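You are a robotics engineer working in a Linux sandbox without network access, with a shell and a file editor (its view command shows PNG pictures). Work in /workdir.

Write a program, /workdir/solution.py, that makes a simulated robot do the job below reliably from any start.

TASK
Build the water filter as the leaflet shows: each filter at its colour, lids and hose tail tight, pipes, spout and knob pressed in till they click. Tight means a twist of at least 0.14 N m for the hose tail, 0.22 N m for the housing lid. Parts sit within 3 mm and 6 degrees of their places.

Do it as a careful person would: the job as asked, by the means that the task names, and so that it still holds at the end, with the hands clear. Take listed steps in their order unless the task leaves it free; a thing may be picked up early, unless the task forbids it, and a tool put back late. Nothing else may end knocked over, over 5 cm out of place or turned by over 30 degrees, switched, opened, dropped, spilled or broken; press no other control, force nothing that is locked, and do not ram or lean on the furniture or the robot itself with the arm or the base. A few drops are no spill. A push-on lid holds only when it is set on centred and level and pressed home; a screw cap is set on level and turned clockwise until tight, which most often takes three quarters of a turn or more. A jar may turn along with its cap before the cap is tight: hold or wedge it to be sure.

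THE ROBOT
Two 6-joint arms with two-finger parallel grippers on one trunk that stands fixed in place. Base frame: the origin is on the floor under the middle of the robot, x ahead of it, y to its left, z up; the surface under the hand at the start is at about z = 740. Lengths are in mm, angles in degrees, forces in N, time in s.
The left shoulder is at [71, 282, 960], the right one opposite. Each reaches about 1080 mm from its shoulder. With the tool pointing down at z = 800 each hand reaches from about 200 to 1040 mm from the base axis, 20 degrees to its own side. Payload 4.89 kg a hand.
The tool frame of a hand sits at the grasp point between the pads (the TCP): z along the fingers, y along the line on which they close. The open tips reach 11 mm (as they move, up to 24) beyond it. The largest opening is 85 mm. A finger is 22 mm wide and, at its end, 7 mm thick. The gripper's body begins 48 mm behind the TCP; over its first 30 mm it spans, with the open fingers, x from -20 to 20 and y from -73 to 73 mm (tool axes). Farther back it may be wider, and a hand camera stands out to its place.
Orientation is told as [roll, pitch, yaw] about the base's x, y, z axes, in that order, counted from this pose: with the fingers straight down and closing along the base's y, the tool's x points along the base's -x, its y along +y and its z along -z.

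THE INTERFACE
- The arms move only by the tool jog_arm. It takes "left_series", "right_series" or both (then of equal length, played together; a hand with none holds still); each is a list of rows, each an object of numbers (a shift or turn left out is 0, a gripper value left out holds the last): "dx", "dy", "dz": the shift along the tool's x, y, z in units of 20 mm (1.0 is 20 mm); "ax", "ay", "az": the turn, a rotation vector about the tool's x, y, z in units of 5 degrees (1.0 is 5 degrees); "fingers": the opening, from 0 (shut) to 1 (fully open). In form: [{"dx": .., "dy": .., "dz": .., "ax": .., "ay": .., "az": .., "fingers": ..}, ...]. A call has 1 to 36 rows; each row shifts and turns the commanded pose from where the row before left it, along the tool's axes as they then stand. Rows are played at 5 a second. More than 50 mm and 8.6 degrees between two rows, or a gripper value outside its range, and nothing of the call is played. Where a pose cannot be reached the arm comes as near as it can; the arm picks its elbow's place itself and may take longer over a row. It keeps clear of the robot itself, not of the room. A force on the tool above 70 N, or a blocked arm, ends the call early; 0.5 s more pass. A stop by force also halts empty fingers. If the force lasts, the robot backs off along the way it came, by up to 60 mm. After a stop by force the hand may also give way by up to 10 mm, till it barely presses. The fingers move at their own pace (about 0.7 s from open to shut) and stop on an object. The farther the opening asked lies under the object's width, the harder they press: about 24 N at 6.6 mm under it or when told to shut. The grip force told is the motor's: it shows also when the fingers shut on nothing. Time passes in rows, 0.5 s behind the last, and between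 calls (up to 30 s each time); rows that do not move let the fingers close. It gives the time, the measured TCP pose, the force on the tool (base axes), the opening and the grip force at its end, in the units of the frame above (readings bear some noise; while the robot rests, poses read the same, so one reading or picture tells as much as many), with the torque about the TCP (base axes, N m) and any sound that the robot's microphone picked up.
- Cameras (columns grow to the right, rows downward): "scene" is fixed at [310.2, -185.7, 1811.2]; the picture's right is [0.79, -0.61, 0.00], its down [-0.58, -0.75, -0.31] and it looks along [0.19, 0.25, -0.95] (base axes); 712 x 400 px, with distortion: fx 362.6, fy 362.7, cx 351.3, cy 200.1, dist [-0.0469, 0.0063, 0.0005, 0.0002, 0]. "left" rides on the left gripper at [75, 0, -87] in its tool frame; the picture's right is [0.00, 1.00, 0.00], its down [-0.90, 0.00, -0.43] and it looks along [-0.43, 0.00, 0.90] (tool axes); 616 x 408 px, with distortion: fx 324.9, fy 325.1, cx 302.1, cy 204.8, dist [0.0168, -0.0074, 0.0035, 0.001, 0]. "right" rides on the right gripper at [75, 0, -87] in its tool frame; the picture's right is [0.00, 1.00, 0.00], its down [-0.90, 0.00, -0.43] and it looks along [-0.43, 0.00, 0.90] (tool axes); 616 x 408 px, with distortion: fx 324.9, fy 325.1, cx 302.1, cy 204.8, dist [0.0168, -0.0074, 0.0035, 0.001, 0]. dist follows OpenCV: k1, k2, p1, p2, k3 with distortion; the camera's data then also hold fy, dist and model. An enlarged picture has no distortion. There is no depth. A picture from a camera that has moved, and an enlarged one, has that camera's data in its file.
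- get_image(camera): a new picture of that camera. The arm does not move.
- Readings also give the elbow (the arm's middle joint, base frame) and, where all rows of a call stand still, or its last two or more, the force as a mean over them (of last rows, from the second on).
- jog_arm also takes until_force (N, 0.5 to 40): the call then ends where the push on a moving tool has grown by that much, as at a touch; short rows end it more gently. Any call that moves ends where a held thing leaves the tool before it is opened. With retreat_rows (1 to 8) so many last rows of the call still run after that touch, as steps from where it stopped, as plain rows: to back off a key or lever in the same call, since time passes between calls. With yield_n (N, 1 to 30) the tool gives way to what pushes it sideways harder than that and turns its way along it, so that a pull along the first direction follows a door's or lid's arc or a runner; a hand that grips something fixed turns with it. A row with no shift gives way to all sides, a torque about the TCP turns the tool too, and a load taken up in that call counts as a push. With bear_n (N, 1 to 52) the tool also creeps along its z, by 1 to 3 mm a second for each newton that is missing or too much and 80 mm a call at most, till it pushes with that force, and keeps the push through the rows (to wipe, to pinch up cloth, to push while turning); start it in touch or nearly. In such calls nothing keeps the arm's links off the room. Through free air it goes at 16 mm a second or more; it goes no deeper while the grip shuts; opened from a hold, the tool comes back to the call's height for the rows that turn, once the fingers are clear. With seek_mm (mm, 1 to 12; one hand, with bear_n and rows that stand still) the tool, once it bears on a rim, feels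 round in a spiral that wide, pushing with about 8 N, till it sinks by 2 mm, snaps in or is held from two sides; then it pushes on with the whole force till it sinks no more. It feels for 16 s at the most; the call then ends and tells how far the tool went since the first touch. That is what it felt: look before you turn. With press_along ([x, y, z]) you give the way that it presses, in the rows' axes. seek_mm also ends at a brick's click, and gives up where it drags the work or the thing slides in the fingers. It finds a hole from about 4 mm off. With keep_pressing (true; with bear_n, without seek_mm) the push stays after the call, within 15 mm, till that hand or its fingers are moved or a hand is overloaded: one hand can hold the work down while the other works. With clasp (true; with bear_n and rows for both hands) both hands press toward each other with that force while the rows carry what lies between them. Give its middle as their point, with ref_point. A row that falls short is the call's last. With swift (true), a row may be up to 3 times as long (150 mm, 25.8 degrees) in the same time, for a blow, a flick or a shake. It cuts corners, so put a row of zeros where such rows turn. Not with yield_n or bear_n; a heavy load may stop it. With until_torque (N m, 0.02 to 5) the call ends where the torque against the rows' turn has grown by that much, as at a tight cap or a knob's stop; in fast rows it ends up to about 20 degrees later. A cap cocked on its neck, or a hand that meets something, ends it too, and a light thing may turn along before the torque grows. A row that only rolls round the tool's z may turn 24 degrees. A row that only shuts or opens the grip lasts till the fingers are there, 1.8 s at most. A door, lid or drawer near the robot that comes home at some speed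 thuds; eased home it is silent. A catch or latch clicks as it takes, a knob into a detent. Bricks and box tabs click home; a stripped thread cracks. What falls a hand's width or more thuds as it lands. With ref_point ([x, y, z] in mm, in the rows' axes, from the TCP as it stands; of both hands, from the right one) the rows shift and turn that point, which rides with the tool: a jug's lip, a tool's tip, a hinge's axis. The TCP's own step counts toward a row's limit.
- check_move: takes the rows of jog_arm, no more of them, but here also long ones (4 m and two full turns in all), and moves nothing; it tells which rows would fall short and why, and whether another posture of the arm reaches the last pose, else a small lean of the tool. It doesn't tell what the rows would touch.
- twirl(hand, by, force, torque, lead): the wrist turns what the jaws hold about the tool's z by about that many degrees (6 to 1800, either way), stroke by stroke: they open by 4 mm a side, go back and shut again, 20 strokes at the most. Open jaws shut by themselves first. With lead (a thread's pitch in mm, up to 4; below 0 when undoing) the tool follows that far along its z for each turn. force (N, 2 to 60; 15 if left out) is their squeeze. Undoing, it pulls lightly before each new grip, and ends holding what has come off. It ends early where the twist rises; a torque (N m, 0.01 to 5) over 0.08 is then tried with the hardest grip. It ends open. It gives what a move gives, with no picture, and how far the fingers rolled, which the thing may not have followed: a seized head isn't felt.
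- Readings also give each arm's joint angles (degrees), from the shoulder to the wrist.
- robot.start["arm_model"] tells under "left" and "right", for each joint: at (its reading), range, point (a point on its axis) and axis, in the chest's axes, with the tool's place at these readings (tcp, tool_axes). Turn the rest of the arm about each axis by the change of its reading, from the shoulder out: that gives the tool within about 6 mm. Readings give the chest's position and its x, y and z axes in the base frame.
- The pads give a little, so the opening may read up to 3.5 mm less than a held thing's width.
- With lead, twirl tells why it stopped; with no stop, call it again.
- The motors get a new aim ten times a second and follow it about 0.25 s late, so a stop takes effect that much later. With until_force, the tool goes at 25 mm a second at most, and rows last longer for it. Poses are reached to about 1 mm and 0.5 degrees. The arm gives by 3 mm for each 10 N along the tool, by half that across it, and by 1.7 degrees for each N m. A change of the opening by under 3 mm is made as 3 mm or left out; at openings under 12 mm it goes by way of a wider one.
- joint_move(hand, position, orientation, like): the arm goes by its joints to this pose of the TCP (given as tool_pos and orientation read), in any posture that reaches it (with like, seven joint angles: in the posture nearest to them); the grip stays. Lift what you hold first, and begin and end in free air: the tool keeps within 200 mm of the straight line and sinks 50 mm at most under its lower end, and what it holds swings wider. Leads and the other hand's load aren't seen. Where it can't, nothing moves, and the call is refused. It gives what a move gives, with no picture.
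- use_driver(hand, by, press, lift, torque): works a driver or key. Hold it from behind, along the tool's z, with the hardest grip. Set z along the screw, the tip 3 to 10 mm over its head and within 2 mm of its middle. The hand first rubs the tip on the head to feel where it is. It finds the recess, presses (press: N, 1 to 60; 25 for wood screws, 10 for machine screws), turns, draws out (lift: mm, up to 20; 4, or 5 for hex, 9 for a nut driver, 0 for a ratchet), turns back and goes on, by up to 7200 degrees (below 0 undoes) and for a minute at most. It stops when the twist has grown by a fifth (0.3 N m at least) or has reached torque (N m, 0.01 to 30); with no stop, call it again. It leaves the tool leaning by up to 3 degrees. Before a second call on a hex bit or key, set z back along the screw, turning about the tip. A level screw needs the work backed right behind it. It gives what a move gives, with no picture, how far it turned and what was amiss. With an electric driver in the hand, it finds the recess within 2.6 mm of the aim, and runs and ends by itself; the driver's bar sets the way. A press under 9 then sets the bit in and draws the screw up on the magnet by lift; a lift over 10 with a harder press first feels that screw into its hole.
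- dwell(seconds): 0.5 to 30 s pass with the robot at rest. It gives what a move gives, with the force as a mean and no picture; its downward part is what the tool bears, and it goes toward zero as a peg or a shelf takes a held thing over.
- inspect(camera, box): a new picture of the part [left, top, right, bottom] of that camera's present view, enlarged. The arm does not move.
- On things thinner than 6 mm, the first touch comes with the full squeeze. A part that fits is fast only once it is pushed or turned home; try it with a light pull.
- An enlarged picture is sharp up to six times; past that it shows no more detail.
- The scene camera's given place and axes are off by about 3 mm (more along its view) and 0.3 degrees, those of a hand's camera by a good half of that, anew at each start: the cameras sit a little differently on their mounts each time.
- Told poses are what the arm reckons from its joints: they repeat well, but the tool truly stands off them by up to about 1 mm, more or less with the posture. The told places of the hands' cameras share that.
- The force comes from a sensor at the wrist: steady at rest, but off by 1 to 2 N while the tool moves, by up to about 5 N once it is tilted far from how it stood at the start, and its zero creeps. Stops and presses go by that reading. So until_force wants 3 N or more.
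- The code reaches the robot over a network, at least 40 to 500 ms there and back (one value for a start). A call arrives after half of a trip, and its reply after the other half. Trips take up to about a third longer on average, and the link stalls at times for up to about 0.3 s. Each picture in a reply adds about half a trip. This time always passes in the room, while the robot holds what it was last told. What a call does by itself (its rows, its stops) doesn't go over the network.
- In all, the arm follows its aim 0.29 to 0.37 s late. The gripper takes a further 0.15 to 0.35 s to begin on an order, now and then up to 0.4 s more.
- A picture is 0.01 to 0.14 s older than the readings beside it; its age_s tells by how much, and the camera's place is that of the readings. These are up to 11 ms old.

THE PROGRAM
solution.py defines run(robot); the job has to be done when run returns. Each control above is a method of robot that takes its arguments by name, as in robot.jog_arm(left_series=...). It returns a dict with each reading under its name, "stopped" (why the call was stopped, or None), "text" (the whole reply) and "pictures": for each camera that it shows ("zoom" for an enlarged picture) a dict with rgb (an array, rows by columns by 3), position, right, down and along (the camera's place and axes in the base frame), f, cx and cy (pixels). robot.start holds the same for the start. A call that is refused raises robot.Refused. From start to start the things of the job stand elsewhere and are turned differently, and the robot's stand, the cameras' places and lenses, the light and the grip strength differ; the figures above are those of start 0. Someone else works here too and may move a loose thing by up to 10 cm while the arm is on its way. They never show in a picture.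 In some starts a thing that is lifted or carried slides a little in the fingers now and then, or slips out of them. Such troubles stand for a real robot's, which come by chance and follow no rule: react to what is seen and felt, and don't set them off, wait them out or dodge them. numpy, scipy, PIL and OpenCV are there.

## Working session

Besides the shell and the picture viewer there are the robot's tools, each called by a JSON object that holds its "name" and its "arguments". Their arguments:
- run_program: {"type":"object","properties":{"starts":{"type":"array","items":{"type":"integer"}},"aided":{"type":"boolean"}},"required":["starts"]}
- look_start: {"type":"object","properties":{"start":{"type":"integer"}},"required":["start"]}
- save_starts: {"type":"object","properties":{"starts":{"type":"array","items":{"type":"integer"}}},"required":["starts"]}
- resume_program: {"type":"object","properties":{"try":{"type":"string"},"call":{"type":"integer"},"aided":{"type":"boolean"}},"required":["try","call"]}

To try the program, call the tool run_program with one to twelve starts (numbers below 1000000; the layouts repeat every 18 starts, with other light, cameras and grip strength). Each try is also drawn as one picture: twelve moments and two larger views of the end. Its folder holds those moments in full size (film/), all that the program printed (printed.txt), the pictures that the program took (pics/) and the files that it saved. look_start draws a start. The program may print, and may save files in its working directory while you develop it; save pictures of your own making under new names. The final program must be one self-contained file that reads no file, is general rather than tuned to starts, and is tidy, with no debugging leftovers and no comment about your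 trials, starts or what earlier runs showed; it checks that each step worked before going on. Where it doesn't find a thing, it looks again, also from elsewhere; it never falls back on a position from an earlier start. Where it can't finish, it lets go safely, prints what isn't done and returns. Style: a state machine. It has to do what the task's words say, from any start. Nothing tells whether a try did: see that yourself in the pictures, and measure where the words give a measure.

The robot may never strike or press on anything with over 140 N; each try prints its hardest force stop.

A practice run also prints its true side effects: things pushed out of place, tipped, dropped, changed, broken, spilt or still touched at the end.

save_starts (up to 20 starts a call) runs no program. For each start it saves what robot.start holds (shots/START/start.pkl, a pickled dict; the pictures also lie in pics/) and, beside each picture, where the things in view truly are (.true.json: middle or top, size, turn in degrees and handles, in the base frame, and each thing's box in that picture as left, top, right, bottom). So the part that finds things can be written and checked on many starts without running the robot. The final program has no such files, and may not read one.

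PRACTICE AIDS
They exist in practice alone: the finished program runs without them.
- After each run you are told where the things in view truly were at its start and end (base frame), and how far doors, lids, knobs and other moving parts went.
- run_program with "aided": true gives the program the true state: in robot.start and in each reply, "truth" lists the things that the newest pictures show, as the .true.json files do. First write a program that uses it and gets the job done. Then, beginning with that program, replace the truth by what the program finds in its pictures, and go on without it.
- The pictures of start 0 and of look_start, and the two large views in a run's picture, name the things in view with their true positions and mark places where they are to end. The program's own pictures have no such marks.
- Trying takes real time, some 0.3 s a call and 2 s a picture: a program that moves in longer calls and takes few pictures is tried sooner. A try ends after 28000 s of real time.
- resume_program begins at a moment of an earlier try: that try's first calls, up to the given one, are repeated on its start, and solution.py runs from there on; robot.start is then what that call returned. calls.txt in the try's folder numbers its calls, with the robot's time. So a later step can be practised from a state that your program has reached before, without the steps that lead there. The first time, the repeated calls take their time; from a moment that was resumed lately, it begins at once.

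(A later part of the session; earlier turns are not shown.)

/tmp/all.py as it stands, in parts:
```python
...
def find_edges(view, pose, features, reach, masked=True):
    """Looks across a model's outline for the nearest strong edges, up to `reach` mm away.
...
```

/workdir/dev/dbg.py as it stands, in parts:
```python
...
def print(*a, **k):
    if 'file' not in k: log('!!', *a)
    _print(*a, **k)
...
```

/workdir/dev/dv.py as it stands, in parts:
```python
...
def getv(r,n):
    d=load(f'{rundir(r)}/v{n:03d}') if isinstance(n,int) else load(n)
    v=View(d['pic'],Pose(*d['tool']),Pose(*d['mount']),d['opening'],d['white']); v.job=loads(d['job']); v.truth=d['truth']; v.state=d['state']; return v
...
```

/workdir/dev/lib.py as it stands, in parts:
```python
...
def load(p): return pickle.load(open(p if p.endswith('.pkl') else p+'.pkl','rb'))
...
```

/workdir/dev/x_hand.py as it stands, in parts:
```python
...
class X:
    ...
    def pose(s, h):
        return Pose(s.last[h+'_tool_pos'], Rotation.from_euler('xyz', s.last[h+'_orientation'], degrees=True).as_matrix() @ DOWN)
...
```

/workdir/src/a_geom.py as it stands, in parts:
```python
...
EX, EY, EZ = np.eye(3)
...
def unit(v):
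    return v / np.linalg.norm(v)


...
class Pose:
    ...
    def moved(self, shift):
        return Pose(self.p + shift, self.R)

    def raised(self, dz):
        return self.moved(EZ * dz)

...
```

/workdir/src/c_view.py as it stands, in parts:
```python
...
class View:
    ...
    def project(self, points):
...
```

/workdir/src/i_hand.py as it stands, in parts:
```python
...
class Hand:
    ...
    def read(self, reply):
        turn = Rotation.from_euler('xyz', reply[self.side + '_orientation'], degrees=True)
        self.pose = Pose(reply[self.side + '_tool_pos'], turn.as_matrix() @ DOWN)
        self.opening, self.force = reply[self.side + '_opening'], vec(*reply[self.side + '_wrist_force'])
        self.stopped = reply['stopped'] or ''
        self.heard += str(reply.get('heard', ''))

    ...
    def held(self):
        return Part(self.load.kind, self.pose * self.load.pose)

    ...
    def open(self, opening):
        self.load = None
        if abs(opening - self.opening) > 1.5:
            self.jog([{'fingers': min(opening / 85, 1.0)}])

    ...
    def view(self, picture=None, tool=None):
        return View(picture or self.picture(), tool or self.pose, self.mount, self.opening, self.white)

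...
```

View /workdir/dev/v.png

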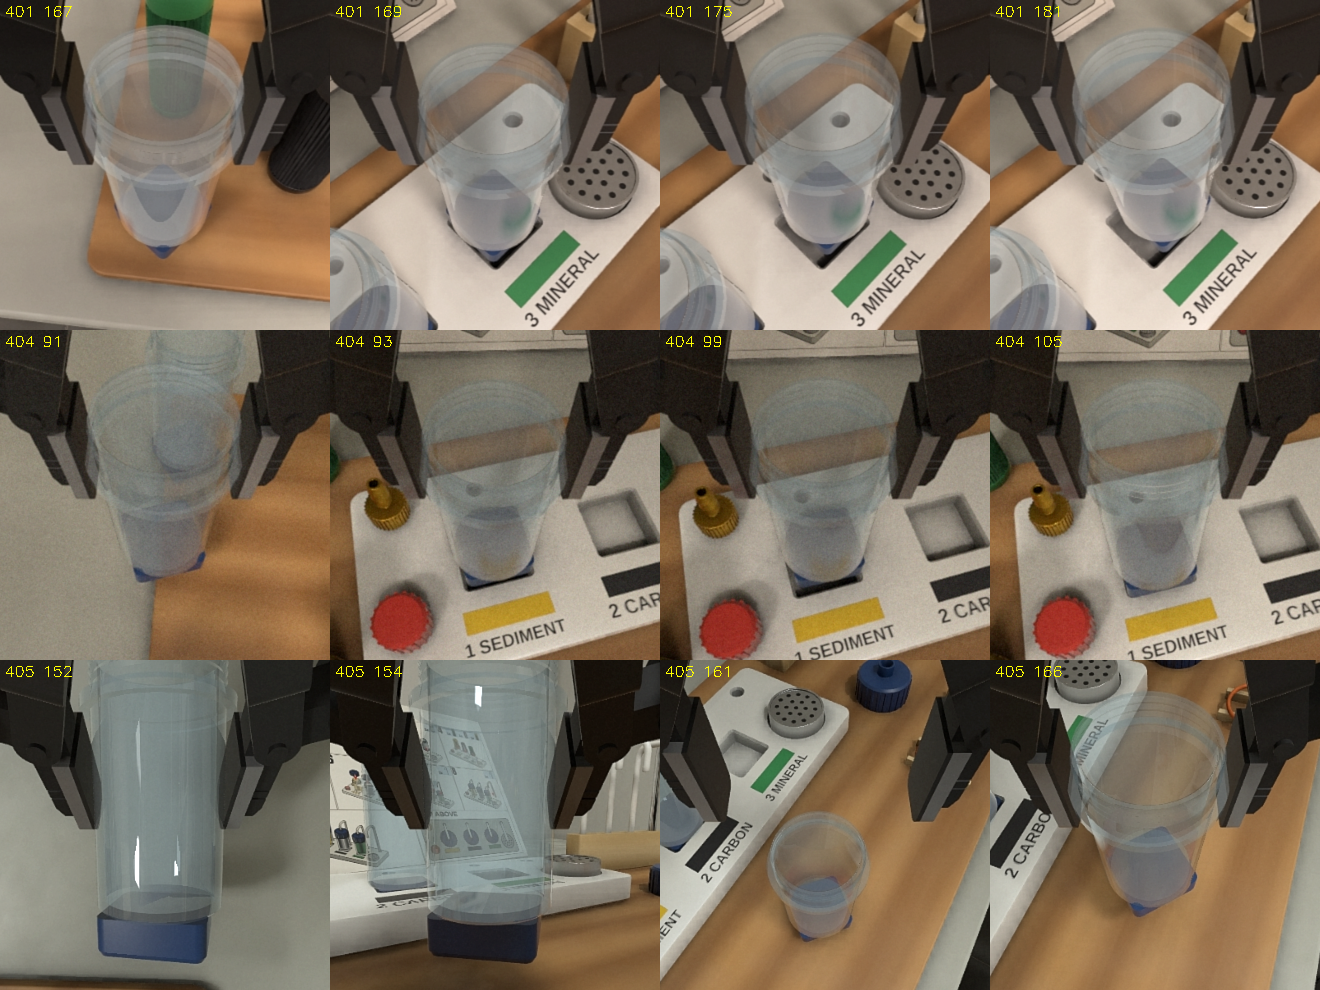

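```bash
cd /workdir; cat > dev/w6.py <<'E'
exec(open('/workdir/dev/dv.py').read())
import collections
out=pickle.load(open('/workdir/dev/held.pkl','rb'))
S=np.arange(-12,25,1.0)
def curve(view,kind,pose,down,cap):
    r=[]
    for s in S:
        p=pose.moved(down*s)
        points,pixels,normal,contrast=find_edges(view,p,[kind.silhouette],0.7)
        at=view.project(p(points))
        motion=np.abs(((view.project(p(points)+down)-at)*normal).sum(1))
        r.append([(np.clip(contrast/c,0,1)*motion).sum()/(motion.sum()+1e-6) for c in cap])
    return np.array(r)
res=[]
for k,o in enumerate(out):
    if o['kind'] not in ('housing',) and k%3: continue
    v=getv(None,o['f']); h=v.job.hand; pose=h.held.pose.raised(-o['off'][2]); y=h.pose.R[:,1]
    down=unit(-EZ+y*y[2])
    res.append((o,curve(v,h.load.kind,pose,down,(0.03,0.06,0.12))))
pickle.dump(res,open('/workdir/dev/curves.pkl','wb'))
E
cat > dev/w7.py <<'E'
import pickle,numpy as np,collections
res=pickle.load(open('/workdir/dev/curves.pkl','rb')); S=np.arange(-12,25,1.0)
g=collections.defaultdict(list)
for o,c in res: g[o['kind'],abs(o['lean'])>40,o['st']=='AIM'].append((o,c))
for k,r in sorted(g.items()):
    line=f'{k} {len(r)}'
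    for j in range(3):
        best=np.array([S[c[:,j].argmax()] for o,c in r]); near=np.array([c[abs(S)<=2,j].max() for o,c in r]); far=np.array([c[abs(S)>3,j].max() for o,c in r])
        line+=f' | bad {np.sum(abs(best)>3)} peak {np.percentile(near,5):.2f}/{np.median(near):.2f} margin {np.min(near-far):.2f}/{np.percentile(near-far,5):.2f}/{np.median(near-far):.2f}'
    print(line)
E
timeout 570 python dev/w6.py; python dev/w7.py
```

```text
('carbon filter', False, False) 7 | bad 0 peak 0.98/1.00 margin 0.03/0.06/0.27 | bad 0 peak 0.94/1.00 margin 0.10/0.16/0.41 | bad 0 peak 0.91/1.00 margin 0.23/0.31/0.52
('carbon filter', False, True) 12 | bad 0 peak 1.00/1.00 margin 0.11/0.12/0.17 | bad 0 peak 1.00/1.00 margin 0.17/0.21/0.30 | bad 0 peak 0.99/1.00 margin 0.25/0.27/0.44
('carbon filter', True, True) 1 | bad 0 peak 1.00/1.00 margin 0.01/0.01/0.01 | bad 0 peak 1.00/1.00 margin 0.01/0.01/0.01 | bad 0 peak 1.00/1.00 margin 0.01/0.01/0.01
('drip cup', False, False) 17 | bad 0 peak 0.89/1.00 margin 0.07/0.18/0.30 | bad 0 peak 0.77/1.00 margin 0.15/0.26/0.45 | bad 0 peak 0.59/1.00 margin 0.15/0.19/0.61
('drip cup', False, True) 15 | bad 0 peak 0.57/0.72 margin 0.00/0.04/0.17 | bad 0 peak 0.37/0.53 margin 0.01/0.04/0.18 | bad 1 peak 0.19/0.32 margin -0.01/0.02/0.09
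('hose tail', False, False) 16 | bad 0 peak 1.00/1.00 margin 0.04/0.05/0.13 | bad 0 peak 1.00/1.00 margin 0.16/0.17/0.23 | bad 0 peak 1.00/1.00 margin 0.28/0.28/0.35
('hose tail', False, True) 22 | bad 0 peak 0.97/0.99 margin 0.00/0.02/0.06 | bad 0 peak 0.96/0.98 margin 0.00/0.02/0.11 | bad 0 peak 0.95/0.97 margin 0.00/0.04/0.19
('hose tail', True, False) 13 | bad 3 peak 0.92/0.99 margin -0.01/-0.00/0.05 | bad 2 peak 0.86/0.99 margin -0.01/-0.00/0.05 | bad 2 peak 0.76/0.99 margin -0.01/-0.00/0.04
('hose tail', True, True) 17 | bad 2 peak 0.93/0.98 margin -0.02/-0.00/0.18 | bad 1 peak 0.90/0.97 margin -0.06/-0.01/0.27 | bad 1 peak 0.87/0.95 margin -0.16/-0.03/0.36
('housing', False, False) 166 | bad 2 peak 0.84/1.00 margin -0.07/0.06/0.19 | bad 1 peak 0.65/0.86 margin -0.01/0.09/0.30 | bad 10 peak 0.41/0.52 margin -0.21/-0.03/0.22
('housing', False, True) 181 | bad 0 peak 0.96/0.99 margin 0.04/0.14/0.22 | bad 0 peak 0.80/0.87 margin 0.10/0.26/0.36 | bad 0 peak 0.46/0.53 margin 0.06/0.16/0.23
('housing', True, False) 40 | bad 1 peak 0.78/0.92 margin -0.07/-0.05/0.09 | bad 3 peak 0.63/0.77 margin -0.11/-0.08/0.14 | bad 4 peak 0.47/0.60 margin -0.14/-0.09/0.15
('housing', True, True) 40 | bad 1 peak 0.87/0.97 margin -0.00/0.03/0.15 | bad 1 peak 0.76/0.90 margin -0.00/0.11/0.32 | bad 1 peak 0.51/0.77 margin -0.00/0.08/0.36
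('knob', False, False) 18 | bad 0 peak 1.00/1.00 margin 0.02/0.06/0.20 | bad 0 peak 1.00/1.00 margin 0.10/0.14/0.37 | bad 0 peak 1.00/1.00 margin 0.22/0.28/0.51
('knob', False, True) 18 | bad 0 peak 1.00/1.00 margin 0.00/0.01/0.10 | bad 0 peak 1.00/1.00 margin 0.00/0.06/0.24 | bad 0 peak 1.00/1.00 margin 0.01/0.15/0.42
('knob', True, False) 1 | bad 0 peak 1.00/1.00 margin 0.04/0.04/0.04 | bad 0 peak 1.00/1.00 margin 0.05/0.05/0.05 | bad 0 peak 0.95/0.95 margin 0.07/0.07/0.07
('lid', False, False) 32 | bad 1 peak 0.97/1.00 margin -0.00/0.03/0.16 | bad 0 peak 0.94/1.00 margin 0.02/0.12/0.33 | bad 0 peak 0.89/1.00 margin 0.08/0.34/0.51
('lid', False, True) 35 | bad 0 peak 1.00/1.00 margin 0.06/0.07/0.13 | bad 0 peak 1.00/1.00 margin 0.15/0.17/0.27 | bad 0 peak 0.97/1.00 margin 0.31/0.32/0.44
('lid', True, False) 1 | bad 0 peak 1.00/1.00 margin 0.11/0.11/0.11 | bad 0 peak 0.98/0.98 margin 0.26/0.26/0.26 | bad 0 peak 0.94/0.94 margin 0.49/0.49/0.49
('lid', True, True) 1 | bad 0 peak 0.90/0.90 margin 0.00/0.00/0.00 | bad 0 peak 0.83/0.83 margin 0.08/0.08/0.08 | bad 0 peak 0.76/0.76 margin 0.23/0.23/0.23
('mineral filter', False, False) 28 | bad 0 peak 1.00/1.00 margin 0.00/0.02/0.21 | bad 0 peak 1.00/1.00 margin 0.04/0.10/0.40 | bad 0 peak 1.00/1.00 margin 0.17/0.27/0.54
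('mineral filter', False, True) 8 | bad 0 peak 0.98/1.00 margin 0.07/0.09/0.19 | bad 0 peak 0.97/1.00 margin 0.25/0.29/0.39 | bad 0 peak 0.95/1.00 margin 0.49/0.51/0.60
('seal', False, False) 39 | bad 0 peak 1.00/1.00 margin 0.00/0.02/0.11 | bad 0 peak 0.99/1.00 margin 0.00/0.06/0.16 | bad 0 peak 0.96/1.00 margin 0.07/0.16/0.23
('seal', False, True) 42 | bad 0 peak 0.99/1.00 margin 0.01/0.03/0.09 | bad 0 peak 0.99/1.00 margin 0.01/0.09/0.18 | bad 0 peak 0.99/1.00 margin 0.07/0.14/0.28
('sediment filter', False, False) 16 | bad 0 peak 1.00/1.00 margin 0.00/0.02/0.12 | bad 0 peak 1.00/1.00 margin 0.08/0.08/0.27 | bad 0 peak 1.00/1.00 margin 0.13/0.21/0.43
('sediment filter', False, True) 22 | bad 0 peak 1.00/1.00 margin 0.00/0.02/0.08 | bad 0 peak 1.00/1.00 margin 0.00/0.10/0.19 | bad 0 peak 1.00/1.00 margin 0.00/0.24/0.41
('sediment filter', True, False) 1 | bad 0 peak 1.00/1.00 margin 0.04/0.04/0.04 | bad 0 peak 1.00/1.00 margin 0.07/0.07/0.07 | bad 0 peak 0.99/0.99 margin 0.08/0.08/0.08
('sediment filter', True, True) 1 | bad 0 peak 1.00/1.00 margin 0.03/0.03/0.03 | bad 0 peak 1.00/1.00 margin 0.04/0.04/0.04 | bad 0 peak 0.92/0.92 margin 0.00/0.00/0.00
```

```bash
cd /workdir && cat src/*.py | diff - solution_029.py && echo same && cp solution_029.py solution.py && wc -l src/*.py && ls
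```

```text
same
  123 src/a_geom.py
   48 src/b_arm.py
   96 src/c_view.py
  221 src/d_fit.py
   56 src/e_base.py
  139 src/f_kinds.py
  366 src/g_spot.py
   90 src/h_room.py
  156 src/i_hand.py
  327 src/j_plan.py
  420 src/k_job.py
 2042 total
dev
pics
runs
shots
solution.py
solution_029.py
src
src_015
src_020
src_022
src_025
src_027
start0
```

```bash
cd /workdir && cat src/a_geom.py src/b_arm.py src/c_view.py
```

```text
"""Builds the water filter with two arms, by what the cameras on the hands see.

A state machine (Job) finds the base, surveys the loose parts and works through the leaflet's steps:
plan, approach, grasp, carry, aim, lower, press or screw, release, check. Parts are found by fitting their
outlines to the pictures. Any trouble leads to a safe letting go, a new survey and a new plan.
Lengths are in mm, angles in degrees, forces in N."""

import copy
import functools
import itertools
import math

import cv2
import numpy as np
from scipy import ndimage
from scipy.spatial.transform import Rotation

# ---------------------------------------------------------------- frames

EX, EY, EZ = np.eye(3)
DOWN = np.diag([-1.0, 1.0, -1.0])


def vec(*values):
    return np.array(values, float)


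def unit(v):
    return v / np.linalg.norm(v)


def wrap(angle, period=360.0):
    return (angle + period / 2) % period - period / 2


def heading(v):
    return math.degrees(math.atan2(v[1], v[0]))


def bearing(angle):
    return vec(math.cos(math.radians(angle)), math.sin(math.radians(angle)), 0)


def rot(axis, angle=1.0):
    """Rotation matrix of the rotation vector axis * angle, in degrees."""
    return cv2.Rodrigues(np.radians(np.asarray(axis, float) * angle))[0]


def rotvec(R):
    return Rotation.from_matrix(R).as_rotvec(degrees=True)


def swing(a, b):
    """Rotation vector of the shortest turn from direction a to direction b."""
    normal = np.cross(a, b)
    size = np.linalg.norm(normal)
    if size < 1e-9:
        return np.zeros(3) if a @ b > 0 else 180 * unit(np.cross(a, vec(0.6, 0.7, 0.3)))
    return normal / size * math.degrees(math.atan2(size, a @ b))


class Pose:
    """A rigid frame: origin p and axes R."""

    def __init__(self, p=(0, 0, 0), R=np.eye(3)):
        self.p, self.R = np.array(p, float), np.array(R, float)

    def __call__(self, points):
        return np.asarray(points, float) @ self.R.T + self.p

    def __mul__(self, other):
        return Pose(self(other.p), self.R @ other.R)

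    def inv(self):
        return Pose(-self.R.T @ self.p, self.R.T)

    def moved(self, shift):
        return Pose(self.p + shift, self.R)

    def raised(self, dz):
        return self.moved(EZ * dz)

    def at_height(self, z):
        return self.raised(z - self.p[2])

    def backed(self, distance):
        return self.moved(-self.z * distance)

    def turned(self, angle):
        """Turned about the vertical through its origin."""
        return Pose(self.p, rot(EZ, angle) @ self.R)

    @property
    def z(self):
        return self.R[:, 2]

    @property
    def yaw(self):
        return heading(self.R[:, 0])

    @property
    def tilt(self):
        return math.degrees(math.acos(np.clip(self.R[2, 2], -1, 1)))


def upright(p, yaw=0.0):
    return Pose(p, rot(EZ, yaw))


def about(point, R):
    """The turn R about a point."""
    return Pose(point - R @ point, R)


def tool_pose(p, yaw=0.0, pitch=0.0):
    return Pose(p, rot(EZ, yaw) @ rot(EY, pitch) @ DOWN)


def lean_and_yaw(R):
    """Splits a tool orientation into its lean from straight down and its yaw."""
    lean = swing(-EZ, R[:, 2])
    return lean, heading((rot(lean).T @ R @ DOWN)[:, 0])


# ---------------------------------------------------------------- arms

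class Trouble(Exception):
    """A step did not work out."""


class Kinematics:
    """Closed-form model of one arm in its elbow-up posture."""

    def __init__(self, model, chest):
        point, axis = np.array(model['point']) + chest, np.array(model['axis'])
        across = axis[1]
        flat = lambda v: np.linalg.norm(v - across * (v @ across))
        self.origin = point[0]
        self.upper = flat(point[3] - point[1])
        self.fore = flat(point[4] - point[3])
        self.link = (point[6] - point[5]) @ unit(np.cross(across, EZ))
        self.offset = (point[5] - point[0]) @ across
        tcp = np.array(model['tcp']) + chest
        self.length = abs((tcp - point[5]) @ axis[6])

    def solve(self, pose):
        """Wrist turn and joint centres for a tool pose; None where it is out of reach."""
        wrist = pose.p - self.length * pose.z
        d = wrist - self.origin
        radius = math.hypot(d[0], d[1])
        if radius < abs(self.offset) + 60:
            return None
        out = bearing(heading(d) - math.degrees(math.asin(self.offset / radius)))
        side = np.cross(EZ, out)
        link = np.cross(pose.z, side)
        if np.linalg.norm(link) < 0.35:
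            return None
        link = unit(link)
        knee = wrist - self.link * link
        r, h = (knee - self.origin) @ out, knee[2] - self.origin[2]
        span = math.hypot(r, h)
        bend = (span ** 2 - self.upper ** 2 - self.fore ** 2) / (2 * self.upper * self.fore)
        if not math.cos(math.radians(155)) < bend < math.cos(math.radians(14)):
            return None
        rise = math.atan2(h, r) + math.acos((span ** 2 + self.upper ** 2 - self.fore ** 2) / (2 * span * self.upper))
        elbow = self.origin + self.upper * (math.cos(rise) * out + math.sin(rise) * EZ)
        ahead = -pose.R[:, 0]
        turn = math.degrees(math.atan2(np.cross(ahead, link) @ pose.z, ahead @ link))
        inboard = side * self.offset
        return turn, np.array([self.origin + inboard, elbow + inboard, elbow, knee - inboard, knee, wrist])


# ---------------------------------------------------------------- pictures

MOUNT = Pose((75, 0, -86.6), rot(EY, -25.5) @ rot(EZ, 90))

# A cue is a mix of the logarithms of red, green and blue that is higher on a thing than around it.
CUES = {'blue': (-1, 0, 1), 'red': (1, -1, 0), 'yellow': (0, 1, -1), 'green': (-1, 1, 0),
        'dark': (-0.4, -0.4, -0.2), 'shade': (0, -0.2, -0.8), 'white': (-0.2, 0.2, 1)}


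def sample(image, pixels):
    flat = np.asarray(pixels, np.float32).reshape(-1, 2)
    count = len(flat)
    grid = np.resize(flat, (count // 512 + 1, 512, 2))
    values = cv2.remap(image, grid, None, cv2.INTER_LINEAR, borderMode=cv2.BORDER_REPLICATE)
    return values.reshape((-1,) + image.shape[2:])[:count].reshape(np.shape(pixels)[:-1] + image.shape[2:])


def box_points(x, y, z):
    return np.array(list(itertools.product(x, y, z)), float)


def extent(points):
    return np.c_[points.min(0), points.max(0)]


def tip_reach(opening):
    """How far the finger tips stand beyond the tool point."""
    return math.sqrt(57.0 ** 2 - (opening / 2 - 5) ** 2) - 32.5


def finger_blocks(opening):
    half, tip = opening / 2, tip_reach(opening)
    for side in (-1, 1):
        yield box_points((-11, 11), side * vec(half, half + 8), (tip, tip - 40))
        yield np.r_[box_points((-8, 8), side * vec(half, half + 14), (tip - 5,)),
                    box_points((-14, 14), side * vec(half - 3, half + 30), (tip - 42,))]
        yield np.r_[box_points((-20, 20), side * vec(half - 2, half + 30), (tip - 38,)),
                    box_points((-20, 20), side * vec(10, half + 36), (-55,))]


class View:
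    """A picture of a hand's camera, with the place that it was taken from."""

    def __init__(self, picture, tool, mount=MOUNT, opening=85.0, white=np.zeros(3)):
        self.rgb = picture['rgb'].astype(np.float32)
        self.log = (np.log(self.rgb + 8) - white).astype(np.float32)
        self.size = self.rgb.shape[1::-1]
        self.tool, self.camera = tool, tool * mount
        self.f = vec(picture['f'], picture.get('fy', picture['f']))
        self.c = vec(picture['cx'], picture['cy'])
        self.dist = np.array(picture.get('dist', np.zeros(5)), float)
        self.hidden = self.fill([tool(block) for block in finger_blocks(opening)])

    def project(self, points):
        q = (np.asarray(points, float) - self.camera.p) @ self.camera.R
        depth = np.maximum(q[..., 2], 1.0)
        x, y = np.clip(q[..., 0] / depth, -2, 2), np.clip(q[..., 1] / depth, -2, 2)
        k1, k2, p1, p2, k3 = self.dist
        r2 = x * x + y * y
        gain = 1 + r2 * (k1 + r2 * (k2 + r2 * k3))
        return np.stack([x * gain + 2 * p1 * x * y + p2 * (r2 + 2 * x * x),
                         y * gain + 2 * p2 * x * y + p1 * (r2 + 2 * y * y)], -1) * self.f + self.c

    def on_plane(self, pixels, z):
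        matrix = np.array([[self.f[0], 0, self.c[0]], [0, self.f[1], self.c[1]], [0, 0, 1]])
        q = cv2.undistortPoints(np.array(pixels, float).reshape(-1, 1, 2), matrix, self.dist)[:, 0]
        rays = np.c_[q, np.ones(len(q))] @ self.camera.R.T
        return self.camera.p + rays * ((z - self.camera.p[2]) / np.minimum(rays[:, 2:], -1e-3))

    def scale(self, point):
        """Pixels to the millimetre at a point."""
        return self.f[0] / max((point - self.camera.p) @ self.camera.z, 1.0)

    def inside(self, pixels, margin=2):
        return np.all((pixels >= margin) & (pixels < np.array(self.size) - 1 - margin), -1)

    def shows(self, pixels):
        return self.inside(pixels) & (sample(self.hidden, pixels) == 0)

    def without(self, bodies, spared=0):
        """The same view with these convex bodies blanked out, but for the pixels of a mask."""
        view = copy.copy(self)
        view.hidden = self.hidden | (self.fill(bodies) > spared)
        return view

    def fill(self, bodies):
        """Mask of the pixels that these convex bodies cover."""
        mask = np.zeros(self.size[::-1], np.uint8)
        for body in bodies:
            if ((body - self.camera.p) @ self.camera.z).max() < 10:
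                continue
            corners = np.round(np.clip(self.project(body), -4000, 4000) * 4).astype(np.int32)
            cv2.fillConvexPoly(mask, cv2.convexHull(corners), 1, shift=2)
        return mask
```

```bash
cd /workdir && cat src/d_fit.py src/i_hand.py
```

```text
# ---------------------------------------------------------------- fitting outlines

def circle(radius, z=0.0, count=48, centre=(0, 0)):
    a = np.linspace(0, 2 * np.pi, count, endpoint=False)
    return np.c_[centre[0] + radius * np.cos(a), centre[1] + radius * np.sin(a), np.full(count, float(z))]


def drum(*rings, centre=(0, 0)):
    """A convex body of revolution from (radius, height) pairs."""
    return np.vstack([circle(radius, z, centre=centre) for radius, z in rings])


def slab(x, y, z, corner):
    """A box with rounded upright edges."""
    return np.vstack([circle(corner, h, 16, (a, b)) for h in z
                      for a in (x[0] + corner, x[1] - corner) for b in (y[0] + corner, y[1] - corner)])


def trace(corners, step, closed=True):
    """Evenly spaced points along a polygon, and its directions there."""
    if closed:
        corners = np.vstack([corners, corners[:1]])
    sides = np.diff(corners, axis=0)
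    lengths = np.linalg.norm(sides, axis=1) + 1e-9
    ends = np.cumsum(lengths)
    at = np.arange(step / 2, ends[-1], step)
    index = np.searchsorted(ends, at)
    directions = sides[index] / lengths[index, None]
    return corners[index + 1] - directions * (ends[index] - at)[:, None], directions


class Solid:
    """The outline of a union of convex bodies."""

    def __init__(self, cue, *bodies, step=1.5):
        self.cue, self.bodies, self.step = cue, bodies, step

    def edges(self, eye):
        ahead = unit(self.bodies[0].mean(0) - eye)
        axes = rot(swing(EZ, ahead))
        flat = lambda p: ((p - eye) @ axes)[:, :2] / ((p - eye) @ ahead)[:, None] * 300
        rims = [b[cv2.convexHull(flat(b).astype(np.float32), returnPoints=False)[:, 0]] for b in self.bodies]
        found = []
        for rim in rims:
            points, along = trace(rim, self.step)
            q, keep = flat(points), np.ones(len(points), bool)
            for other in rims:
                if other is not rim:
                    a = flat(other)
                    side = np.roll(a, -1, 0) - a
                    depth = side[:, 0] * (q[:, None, 1] - a[:, 1]) - side[:, 1] * (q[:, None, 0] - a[:, 0])
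                    keep &= (depth / (np.linalg.norm(side, axis=1) + 1e-9)).min(1) < -0.3
            found.append(np.stack([points, along, points - rim.mean(0)])[:, keep])
        return np.concatenate(found, 1)


class Tube:
    """Both outlines of a bent rod."""

    def __init__(self, cue, line, radius, closed=False):
        self.cue, self.line, self.radius = cue, line, radius
        self.points, self.along = trace(line, 1.5, closed)
        ball = radius * 1.2 * np.r_[np.eye(3), -np.eye(3)]
        self.bodies = [np.r_[a + ball, b + ball] for a, b in zip(line, np.roll(line, -1, 0) if closed else line[1:])]

    def edges(self, eye):
        sight = self.points - eye
        out = np.cross(self.along, sight / np.linalg.norm(sight, axis=1, keepdims=True))
        size = np.linalg.norm(out, axis=1, keepdims=True)
        out *= self.radius / np.maximum(size, 1e-6)
        return np.concatenate([np.stack([self.points + s * out, self.along, s * out])[:, size[:, 0] > 0.2]
                               for s in (-1, 1)], 1)


class Mark:
    """The border of a flat patch, seen only from the side that it faces."""

    def __init__(self, cue, corners, faces=1, step=1.0):
        self.cue, self.faces, self.bodies = cue, faces, []
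        points, along = trace(corners, step)
        self.data = np.stack([points, along, points - corners.mean(0)])

    def edges(self, eye):
        return self.data[:, (eye[2] - self.data[0, :, 2]) * self.faces > 0]


class End(Mark):
    """The lower rim of an upright rod, as far as it is turned to the eye."""

    def edges(self, eye):
        return self.data[:, ((eye - self.data[0]) * self.data[2]).sum(1) > 0]


class Crest:
    """The outer skyline of a bend in a rod, for an eye in the plane of the bend."""

    def __init__(self, cue, line, radius):
        self.cue, self.radius = cue, radius
        self.points = trace(line, 0.5, False)[0]

    def edges(self, eye):
        sight = self.points - eye
        top = np.argmax(sight[:, 2] / np.linalg.norm(sight, axis=1))
        up = unit(np.cross(sight[top], EY))
        a = np.linspace(-0.75, 0.75, 16)[:, None]
        out = self.radius * (np.cos(a) * up + np.sin(a) * EY)
        return np.stack([self.points[top] + out, np.cos(a) * EY - np.sin(a) * up, out])


def find_edges(view, pose, features, reach, masked=True):
    """Looks across a model's outline for the nearest strong edges, up to `reach` mm away.

    Gives the outline's points in the model's frame, the edges' pixels, their normals and their contrast."""
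    eye = pose.inv()(view.camera.p)
    scale = view.scale(pose.p)
    span = max(reach * scale, 1.5)
    pitch = max(0.5, span / 20)
    steps = np.arange(-round(span / pitch) - 3, round(span / pitch) + 4) * pitch
    blur = max(0.8, span / 8, view.f[0] / 1200) / pitch
    found = [(np.zeros((0, 3)), np.zeros((0, 2)), np.zeros((0, 2)), np.zeros(0))]
    for feature in features:
        points, along, out = feature.edges(eye)
        if not len(points):
            continue
        pixels = view.project(pose(points))
        tangent = view.project(pose(points + 0.2 * along)) - pixels
        tangent /= np.linalg.norm(tangent, axis=1, keepdims=True) + 1e-9
        normal = tangent[:, ::-1] * (1, -1)
        normal *= np.sign(((view.project(pose(points + 0.05 * out)) - pixels) * normal).sum(1))[:, None]
        seen = view.shows(pixels) if masked else view.inside(pixels)
        if not seen.any():
            continue
        points, pixels, tangent, normal = points[seen], pixels[seen], tangent[seen], normal[seen]
        lines = pixels[:, None] + normal[:, None] * steps[:, None]
        width = max(1.0, 0.35 * scale)
        profile = sum(sample(view.rgb, lines + k * width * tangent[:, None]) for k in (-1, 0, 1)) / 3 + 8
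        fall = ndimage.gaussian_filter1d(profile, blur, axis=1, order=1, mode='nearest') * blur * -2.5
        level = ndimage.gaussian_filter1d(profile, blur, axis=1, mode='nearest')
        cue = np.broadcast_to(CUES[feature.cue], fall.shape) if feature.cue else \
            0.6 * fall / (np.linalg.norm(fall, axis=2, keepdims=True) + 1e-6)
        slope = (fall * cue / level).sum(2)
        peak = np.zeros_like(slope)
        peak[:, 1:-1] = (slope[:, 1:-1] >= slope[:, :-2]) & (slope[:, 1:-1] > slope[:, 2:])
        merit = peak * np.sqrt(np.maximum(slope, 0)) * np.exp(-0.5 * (steps / span) ** 2)
        row, best = np.arange(len(merit)), merit.argmax(1)
        # Only in linear light is the steepest point of a blurred edge the edge itself.
        light = ndimage.gaussian_filter1d(profile ** 2.2, blur, axis=1, order=1, mode='nearest')
        plain = -(light * (cue / level ** 2.2)[row, best][:, None]).sum(2)
        near = np.abs(steps - steps[best, None]) <= 1.5 * blur * pitch
        top = np.where(near, plain, -9)[:, 1:-1].argmax(1) + 1
        a, b, c = (plain[row, top + k] for k in (-1, 0, 1))
        shift = steps[top] + pitch * np.clip((a - c) / (2 * (a - 2 * b + c) - 1e-9), -1, 1)
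        found.append((points, pixels + normal * shift[:, None], normal, (slope * (merit > 0))[row, best]))
    return [np.concatenate(column) for column in zip(*found)]


def solve(errors, x, sigma, weights, tolerance):
    """Robust least squares for x, whose entries are expected within sigma of zero."""
    free = np.flatnonzero(sigma)
    x = x.copy()
    r = errors(x)
    slopes = np.column_stack([(errors(x + 0.01 * np.eye(len(x))[k]) - r) / 0.01 for k in free])
    prior = 1 / sigma[free] ** 2
    step = np.zeros(len(free))
    for width in tolerance * vec(3, 2, 1.4, 1, 1, 1):
        w = weights / (1 + ((r + slopes @ step) / width) ** 2) ** 2 / min(tolerance, 0.5) ** 2 / 4
        step = -np.linalg.solve((slopes.T * w) @ slopes + np.diag(prior), (slopes.T * w) @ r + prior * x[free])
    x[free] += step
    return x


def trust(contrast):
    return np.clip(contrast / 0.12, 0, 1) ** 2


def fit(views, features, start, sigma, reaches, frame=None, masked=True, swell=0.3):
    """Moves a model onto its outline in the views.

    sigma tells how far it may shift (mm) and turn (degrees) in `frame`. Gives the pose and the
    share of the outline that was found. The whole outline may also look a little swollen or shrunk."""
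    frame = frame or Pose(start.p)
    inner = frame.inv() * start
    place = lambda x: frame * Pose(x[:3], rot(x[3:6])) * inner
    x, sigma = np.zeros(7), vec(*sigma, swell)
    for reach in reaches:
        matches = [find_edges(view, place(x), features, reach, masked) for view in views]
        contrast = np.concatenate([m[3] for m in matches])
        if len(contrast) < 12:
            return start, 0.0

        def errors(x):
            pose = place(x)
            return np.concatenate([((v.project(pose(p)) - pixels) * normal).sum(1) / v.scale(start.p)
                                   for v, (p, pixels, normal, _) in zip(views, matches)]) + x[6]

        grain = 1 / max(v.scale(start.p) for v in views)
        weights = trust(contrast) * min(1, 70 * len(views) / len(contrast))
        x = solve(errors, x, sigma, weights, max(reach / 3, grain / 2))
    return place(x), float(np.mean((np.abs(errors(x)) < 0.4 + 0.6 * grain) * np.clip(contrast / 0.06, 0, 1)))


class Pads:
    """The outline of the open pads, as the hand's own camera sees it."""

    cue = 'dark'

    def edges(self, eye):
        lines = [((-10.5, 42.6, 7), (-10.5, 42.6, -24), -EY), ((-8, 42.6, 11.3), (8, 42.6, 11.3), -EY),
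                 ((11, 44, 8.45), (11, 48.5, 8.45), EZ)]
        return np.concatenate([np.stack([np.linspace(a, b, 14), np.tile(unit(vec(*b) - a), (14, 1)),
                                         np.tile(out, (14, 1))]) * (1, side, 1)
                               for a, b, out in lines for side in (-1, 1)], 1)


def find_mount(pictures):
    """The camera's true place on the gripper, from where it sees the open pads."""
    views = [View(picture, Pose()) for picture in pictures]
    pads, share = fit(views, [Pads()], Pose(), (2, 2, 2, 0.2, 0.2, 0.2), (6, 4, 3, 2, 1, 0.7), masked=False, swell=0)
    return pads.inv() * MOUNT, share



# ---------------------------------------------------------------- the hands

TURN_LIMIT = 168        # of the wrist
CEILING = 95            # height over the base above which nothing loose stands
STILL = [{}] * 3


def burden(opening, load):
    """Spheres round the gripper and its load, in the tool's frame."""
    return np.r_[gripper_spheres(round(opening)), load.spheres] if load else gripper_spheres(round(opening))


class Hand:
    """One arm with its gripper and its camera."""

    def __init__(self, robot, side):
        self.robot, self.side = robot, side
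        self.arm = Kinematics(robot.start['arm_model'][side], vec(*robot.start['chest position']))
        self.home = tool_pose((330, 450 if side == 'left' else -400, 1100))
        self.mount, self.white = MOUNT, np.zeros(3)
        self.load, self.width = None, 0.0       # the part held, with its pose in the tool's frame
        self.heard = ''
        self.read(robot.start)
        self.tare = self.force

    def read(self, reply):
        turn = Rotation.from_euler('xyz', reply[self.side + '_orientation'], degrees=True)
        self.pose = Pose(reply[self.side + '_tool_pos'], turn.as_matrix() @ DOWN)
        self.opening, self.force = reply[self.side + '_opening'], vec(*reply[self.side + '_wrist_force'])
        self.stopped = reply['stopped'] or ''
        self.heard += str(reply.get('heard', ''))

    @property
    def held(self):
        return Part(self.load.kind, self.pose * self.load.pose)

    @property
    def push(self):
        """The force on the tool since its last guarded move began."""
        return self.force - self.tare

    def jog(self, rows, **options):
        self.read(self.robot.jog_arm(**{self.side + '_series': rows}, **options))
        if not self.load:
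            return
        kind = self.load.kind
        if 'left the tool' in self.stopped or self.opening < 2.5:
            self.load = None
            raise Trouble(f'the {kind.name} slipped out of the fingers')
        if self.opening < self.width - 5:
            self.load, self.width = Part(kind, self.load.pose.raised(15)), self.opening
            raise Trouble(f'the {kind.name} slid in the fingers')

    def follow(self, poses, **options):
        rows = []
        for a, b in zip([self.pose] + poses, poses):
            change = a.inv() * b
            values = np.r_[change.p / 20, rotvec(change.R) / 5].tolist()
            rows.append(dict(zip(('dx', 'dy', 'dz', 'ax', 'ay', 'az'), values)))
        for first in range(0, len(rows), 36):
            self.jog(rows[first:first + 36], **options)
            if self.stopped:
                break

    def between(self, a, b, step):
        """Poses on the straight way from a to b, turning the way that the wrist can."""
        (lean, yaw), (last_lean, last_yaw) = lean_and_yaw(a.R), lean_and_yaw(b.R)
        turn, ends = wrap(last_yaw - yaw), [self.arm.solve(pose) for pose in (a, b)]
        if all(ends):
            turn += 360 * round((ends[1][0] - ends[0][0] - turn) / 360)
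        angle = math.hypot(turn, np.linalg.norm(last_lean - lean))
        count = max(1, math.ceil(max(np.linalg.norm(b.p - a.p) / step, angle / min(step, 7.5))))
        return [Pose(a.p + (b.p - a.p) * t, rot(lean + (last_lean - lean) * t) @ rot(EZ, yaw + turn * t) @ DOWN)
                for t in np.arange(1, count + 1) / count]

    def move(self, goal, step=20):
        self.follow(self.between(self.pose, goal, step))

    def feel(self, goal, force, step=2.5):
        """Moves straight on until the push has grown by `force`. Tells whether it did."""
        self.tare = self.force
        self.follow(self.between(self.pose, goal, step), until_force=force)
        return bool(self.stopped)

    def relax(self):
        """Gives way until the arm is no longer sprung against what it touches."""
        if np.linalg.norm(self.push) > 3:
            self.move(self.pose.moved(0.15 * (self.push + self.pose.z * (self.push @ self.pose.z))), 5)

    def open(self, opening):
        self.load = None
        if abs(opening - self.opening) > 1.5:
            self.jog([{'fingers': min(opening / 85, 1.0)}])

    def shut(self):
        self.jog([{'fingers': 0.0}])

    def picture(self):
        return self.robot.get_image(camera=self.side)['pictures'][self.side]

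    def view(self, picture=None, tool=None):
        return View(picture or self.picture(), tool or self.pose, self.mount, self.opening, self.white)

    def spheres(self, tool, opening, load=None):
        """Spheres round the arm, the gripper and its load at a pose; None where that is out of reach."""
        solution = self.arm.solve(tool)
        if not solution or abs(solution[0]) > TURN_LIMIT:
            return None
        return np.r_[placed(tool, burden(opening, load)), arm_spheres(solution[1], tool)]

    def rods(self, tool):
        """Cylinders round the gripper and the arm at a pose, with some room to spare."""
        solution = self.arm.solve(tool)
        spheres = placed(tool, gripper_spheres(30))
        spheres = np.r_[spheres, arm_spheres(solution[1], tool)] if solution else spheres
        return [(s[:3] - 1.2 * s[3] * EZ, s[:3] + 1.2 * s[3] * EZ, 1.3 * s[3]) for s in spheres if s[3] > 5]

    def route(self, room, start, goal, opening, load=None):
        """The corners of a clear way: straight up, across, and straight down. None if there is none."""
        if self.spheres(goal, opening) is None:
            return None
        across = [start] + self.between(start, goal, 15)
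        tips = burden(opening, load)[:, :3]
        level = room.base.p[2] - min((tips @ pose.R[2]).min() for pose in across)
        for height in level + np.arange(20 if load else CEILING, 290, 25):
            way = []
            for pose in across:
                tries = np.arange(max(height, pose.p[2]), min(start.p[2], goal.p[2]) - 60, -10)
                pose = next((pose.at_height(z) for z in tries if self.arm.solve(pose.at_height(z))), pose)
                spheres = self.spheres(pose, opening, load)
                if spheres is None:
                    return None
                anything, parts, _ = room.gaps(spheres)
                if anything < (0 if len(way) > 1 else -6) or parts < 8:
                    break
                way.append(pose)
            else:
                return way
        return None

    def travel(self, room, goal):
        way = self.route(room, self.pose, goal, self.opening, self.load)
        if not way:
            raise Trouble(f'the {self.side} hand finds no clear way')
        step = 32 if self.load else 46
        poses = self.between(self.pose, way[0], step) + [way[0]] if way[0].p[2] > self.pose.p[2] + 1 else [self.pose]
        for pose, following in zip(way[1:], way[2:] + [None]):
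            if not following or len(self.between(poses[-1], following, step)) > 1:
                poses += self.between(poses[-1], pose, step)
        if way[-1].p[2] > goal.p[2] + 5:
            poses += [way[-1]] * 2
        self.follow(poses + self.between(way[-1], goal, step))
        if np.linalg.norm(self.pose.p - goal.p) > 6 or np.linalg.norm(rotvec(self.pose.R.T @ goal.R)) > 3:
            raise Trouble(f'the {self.side} hand did not arrive: {self.stopped or "it fell short"}')
```

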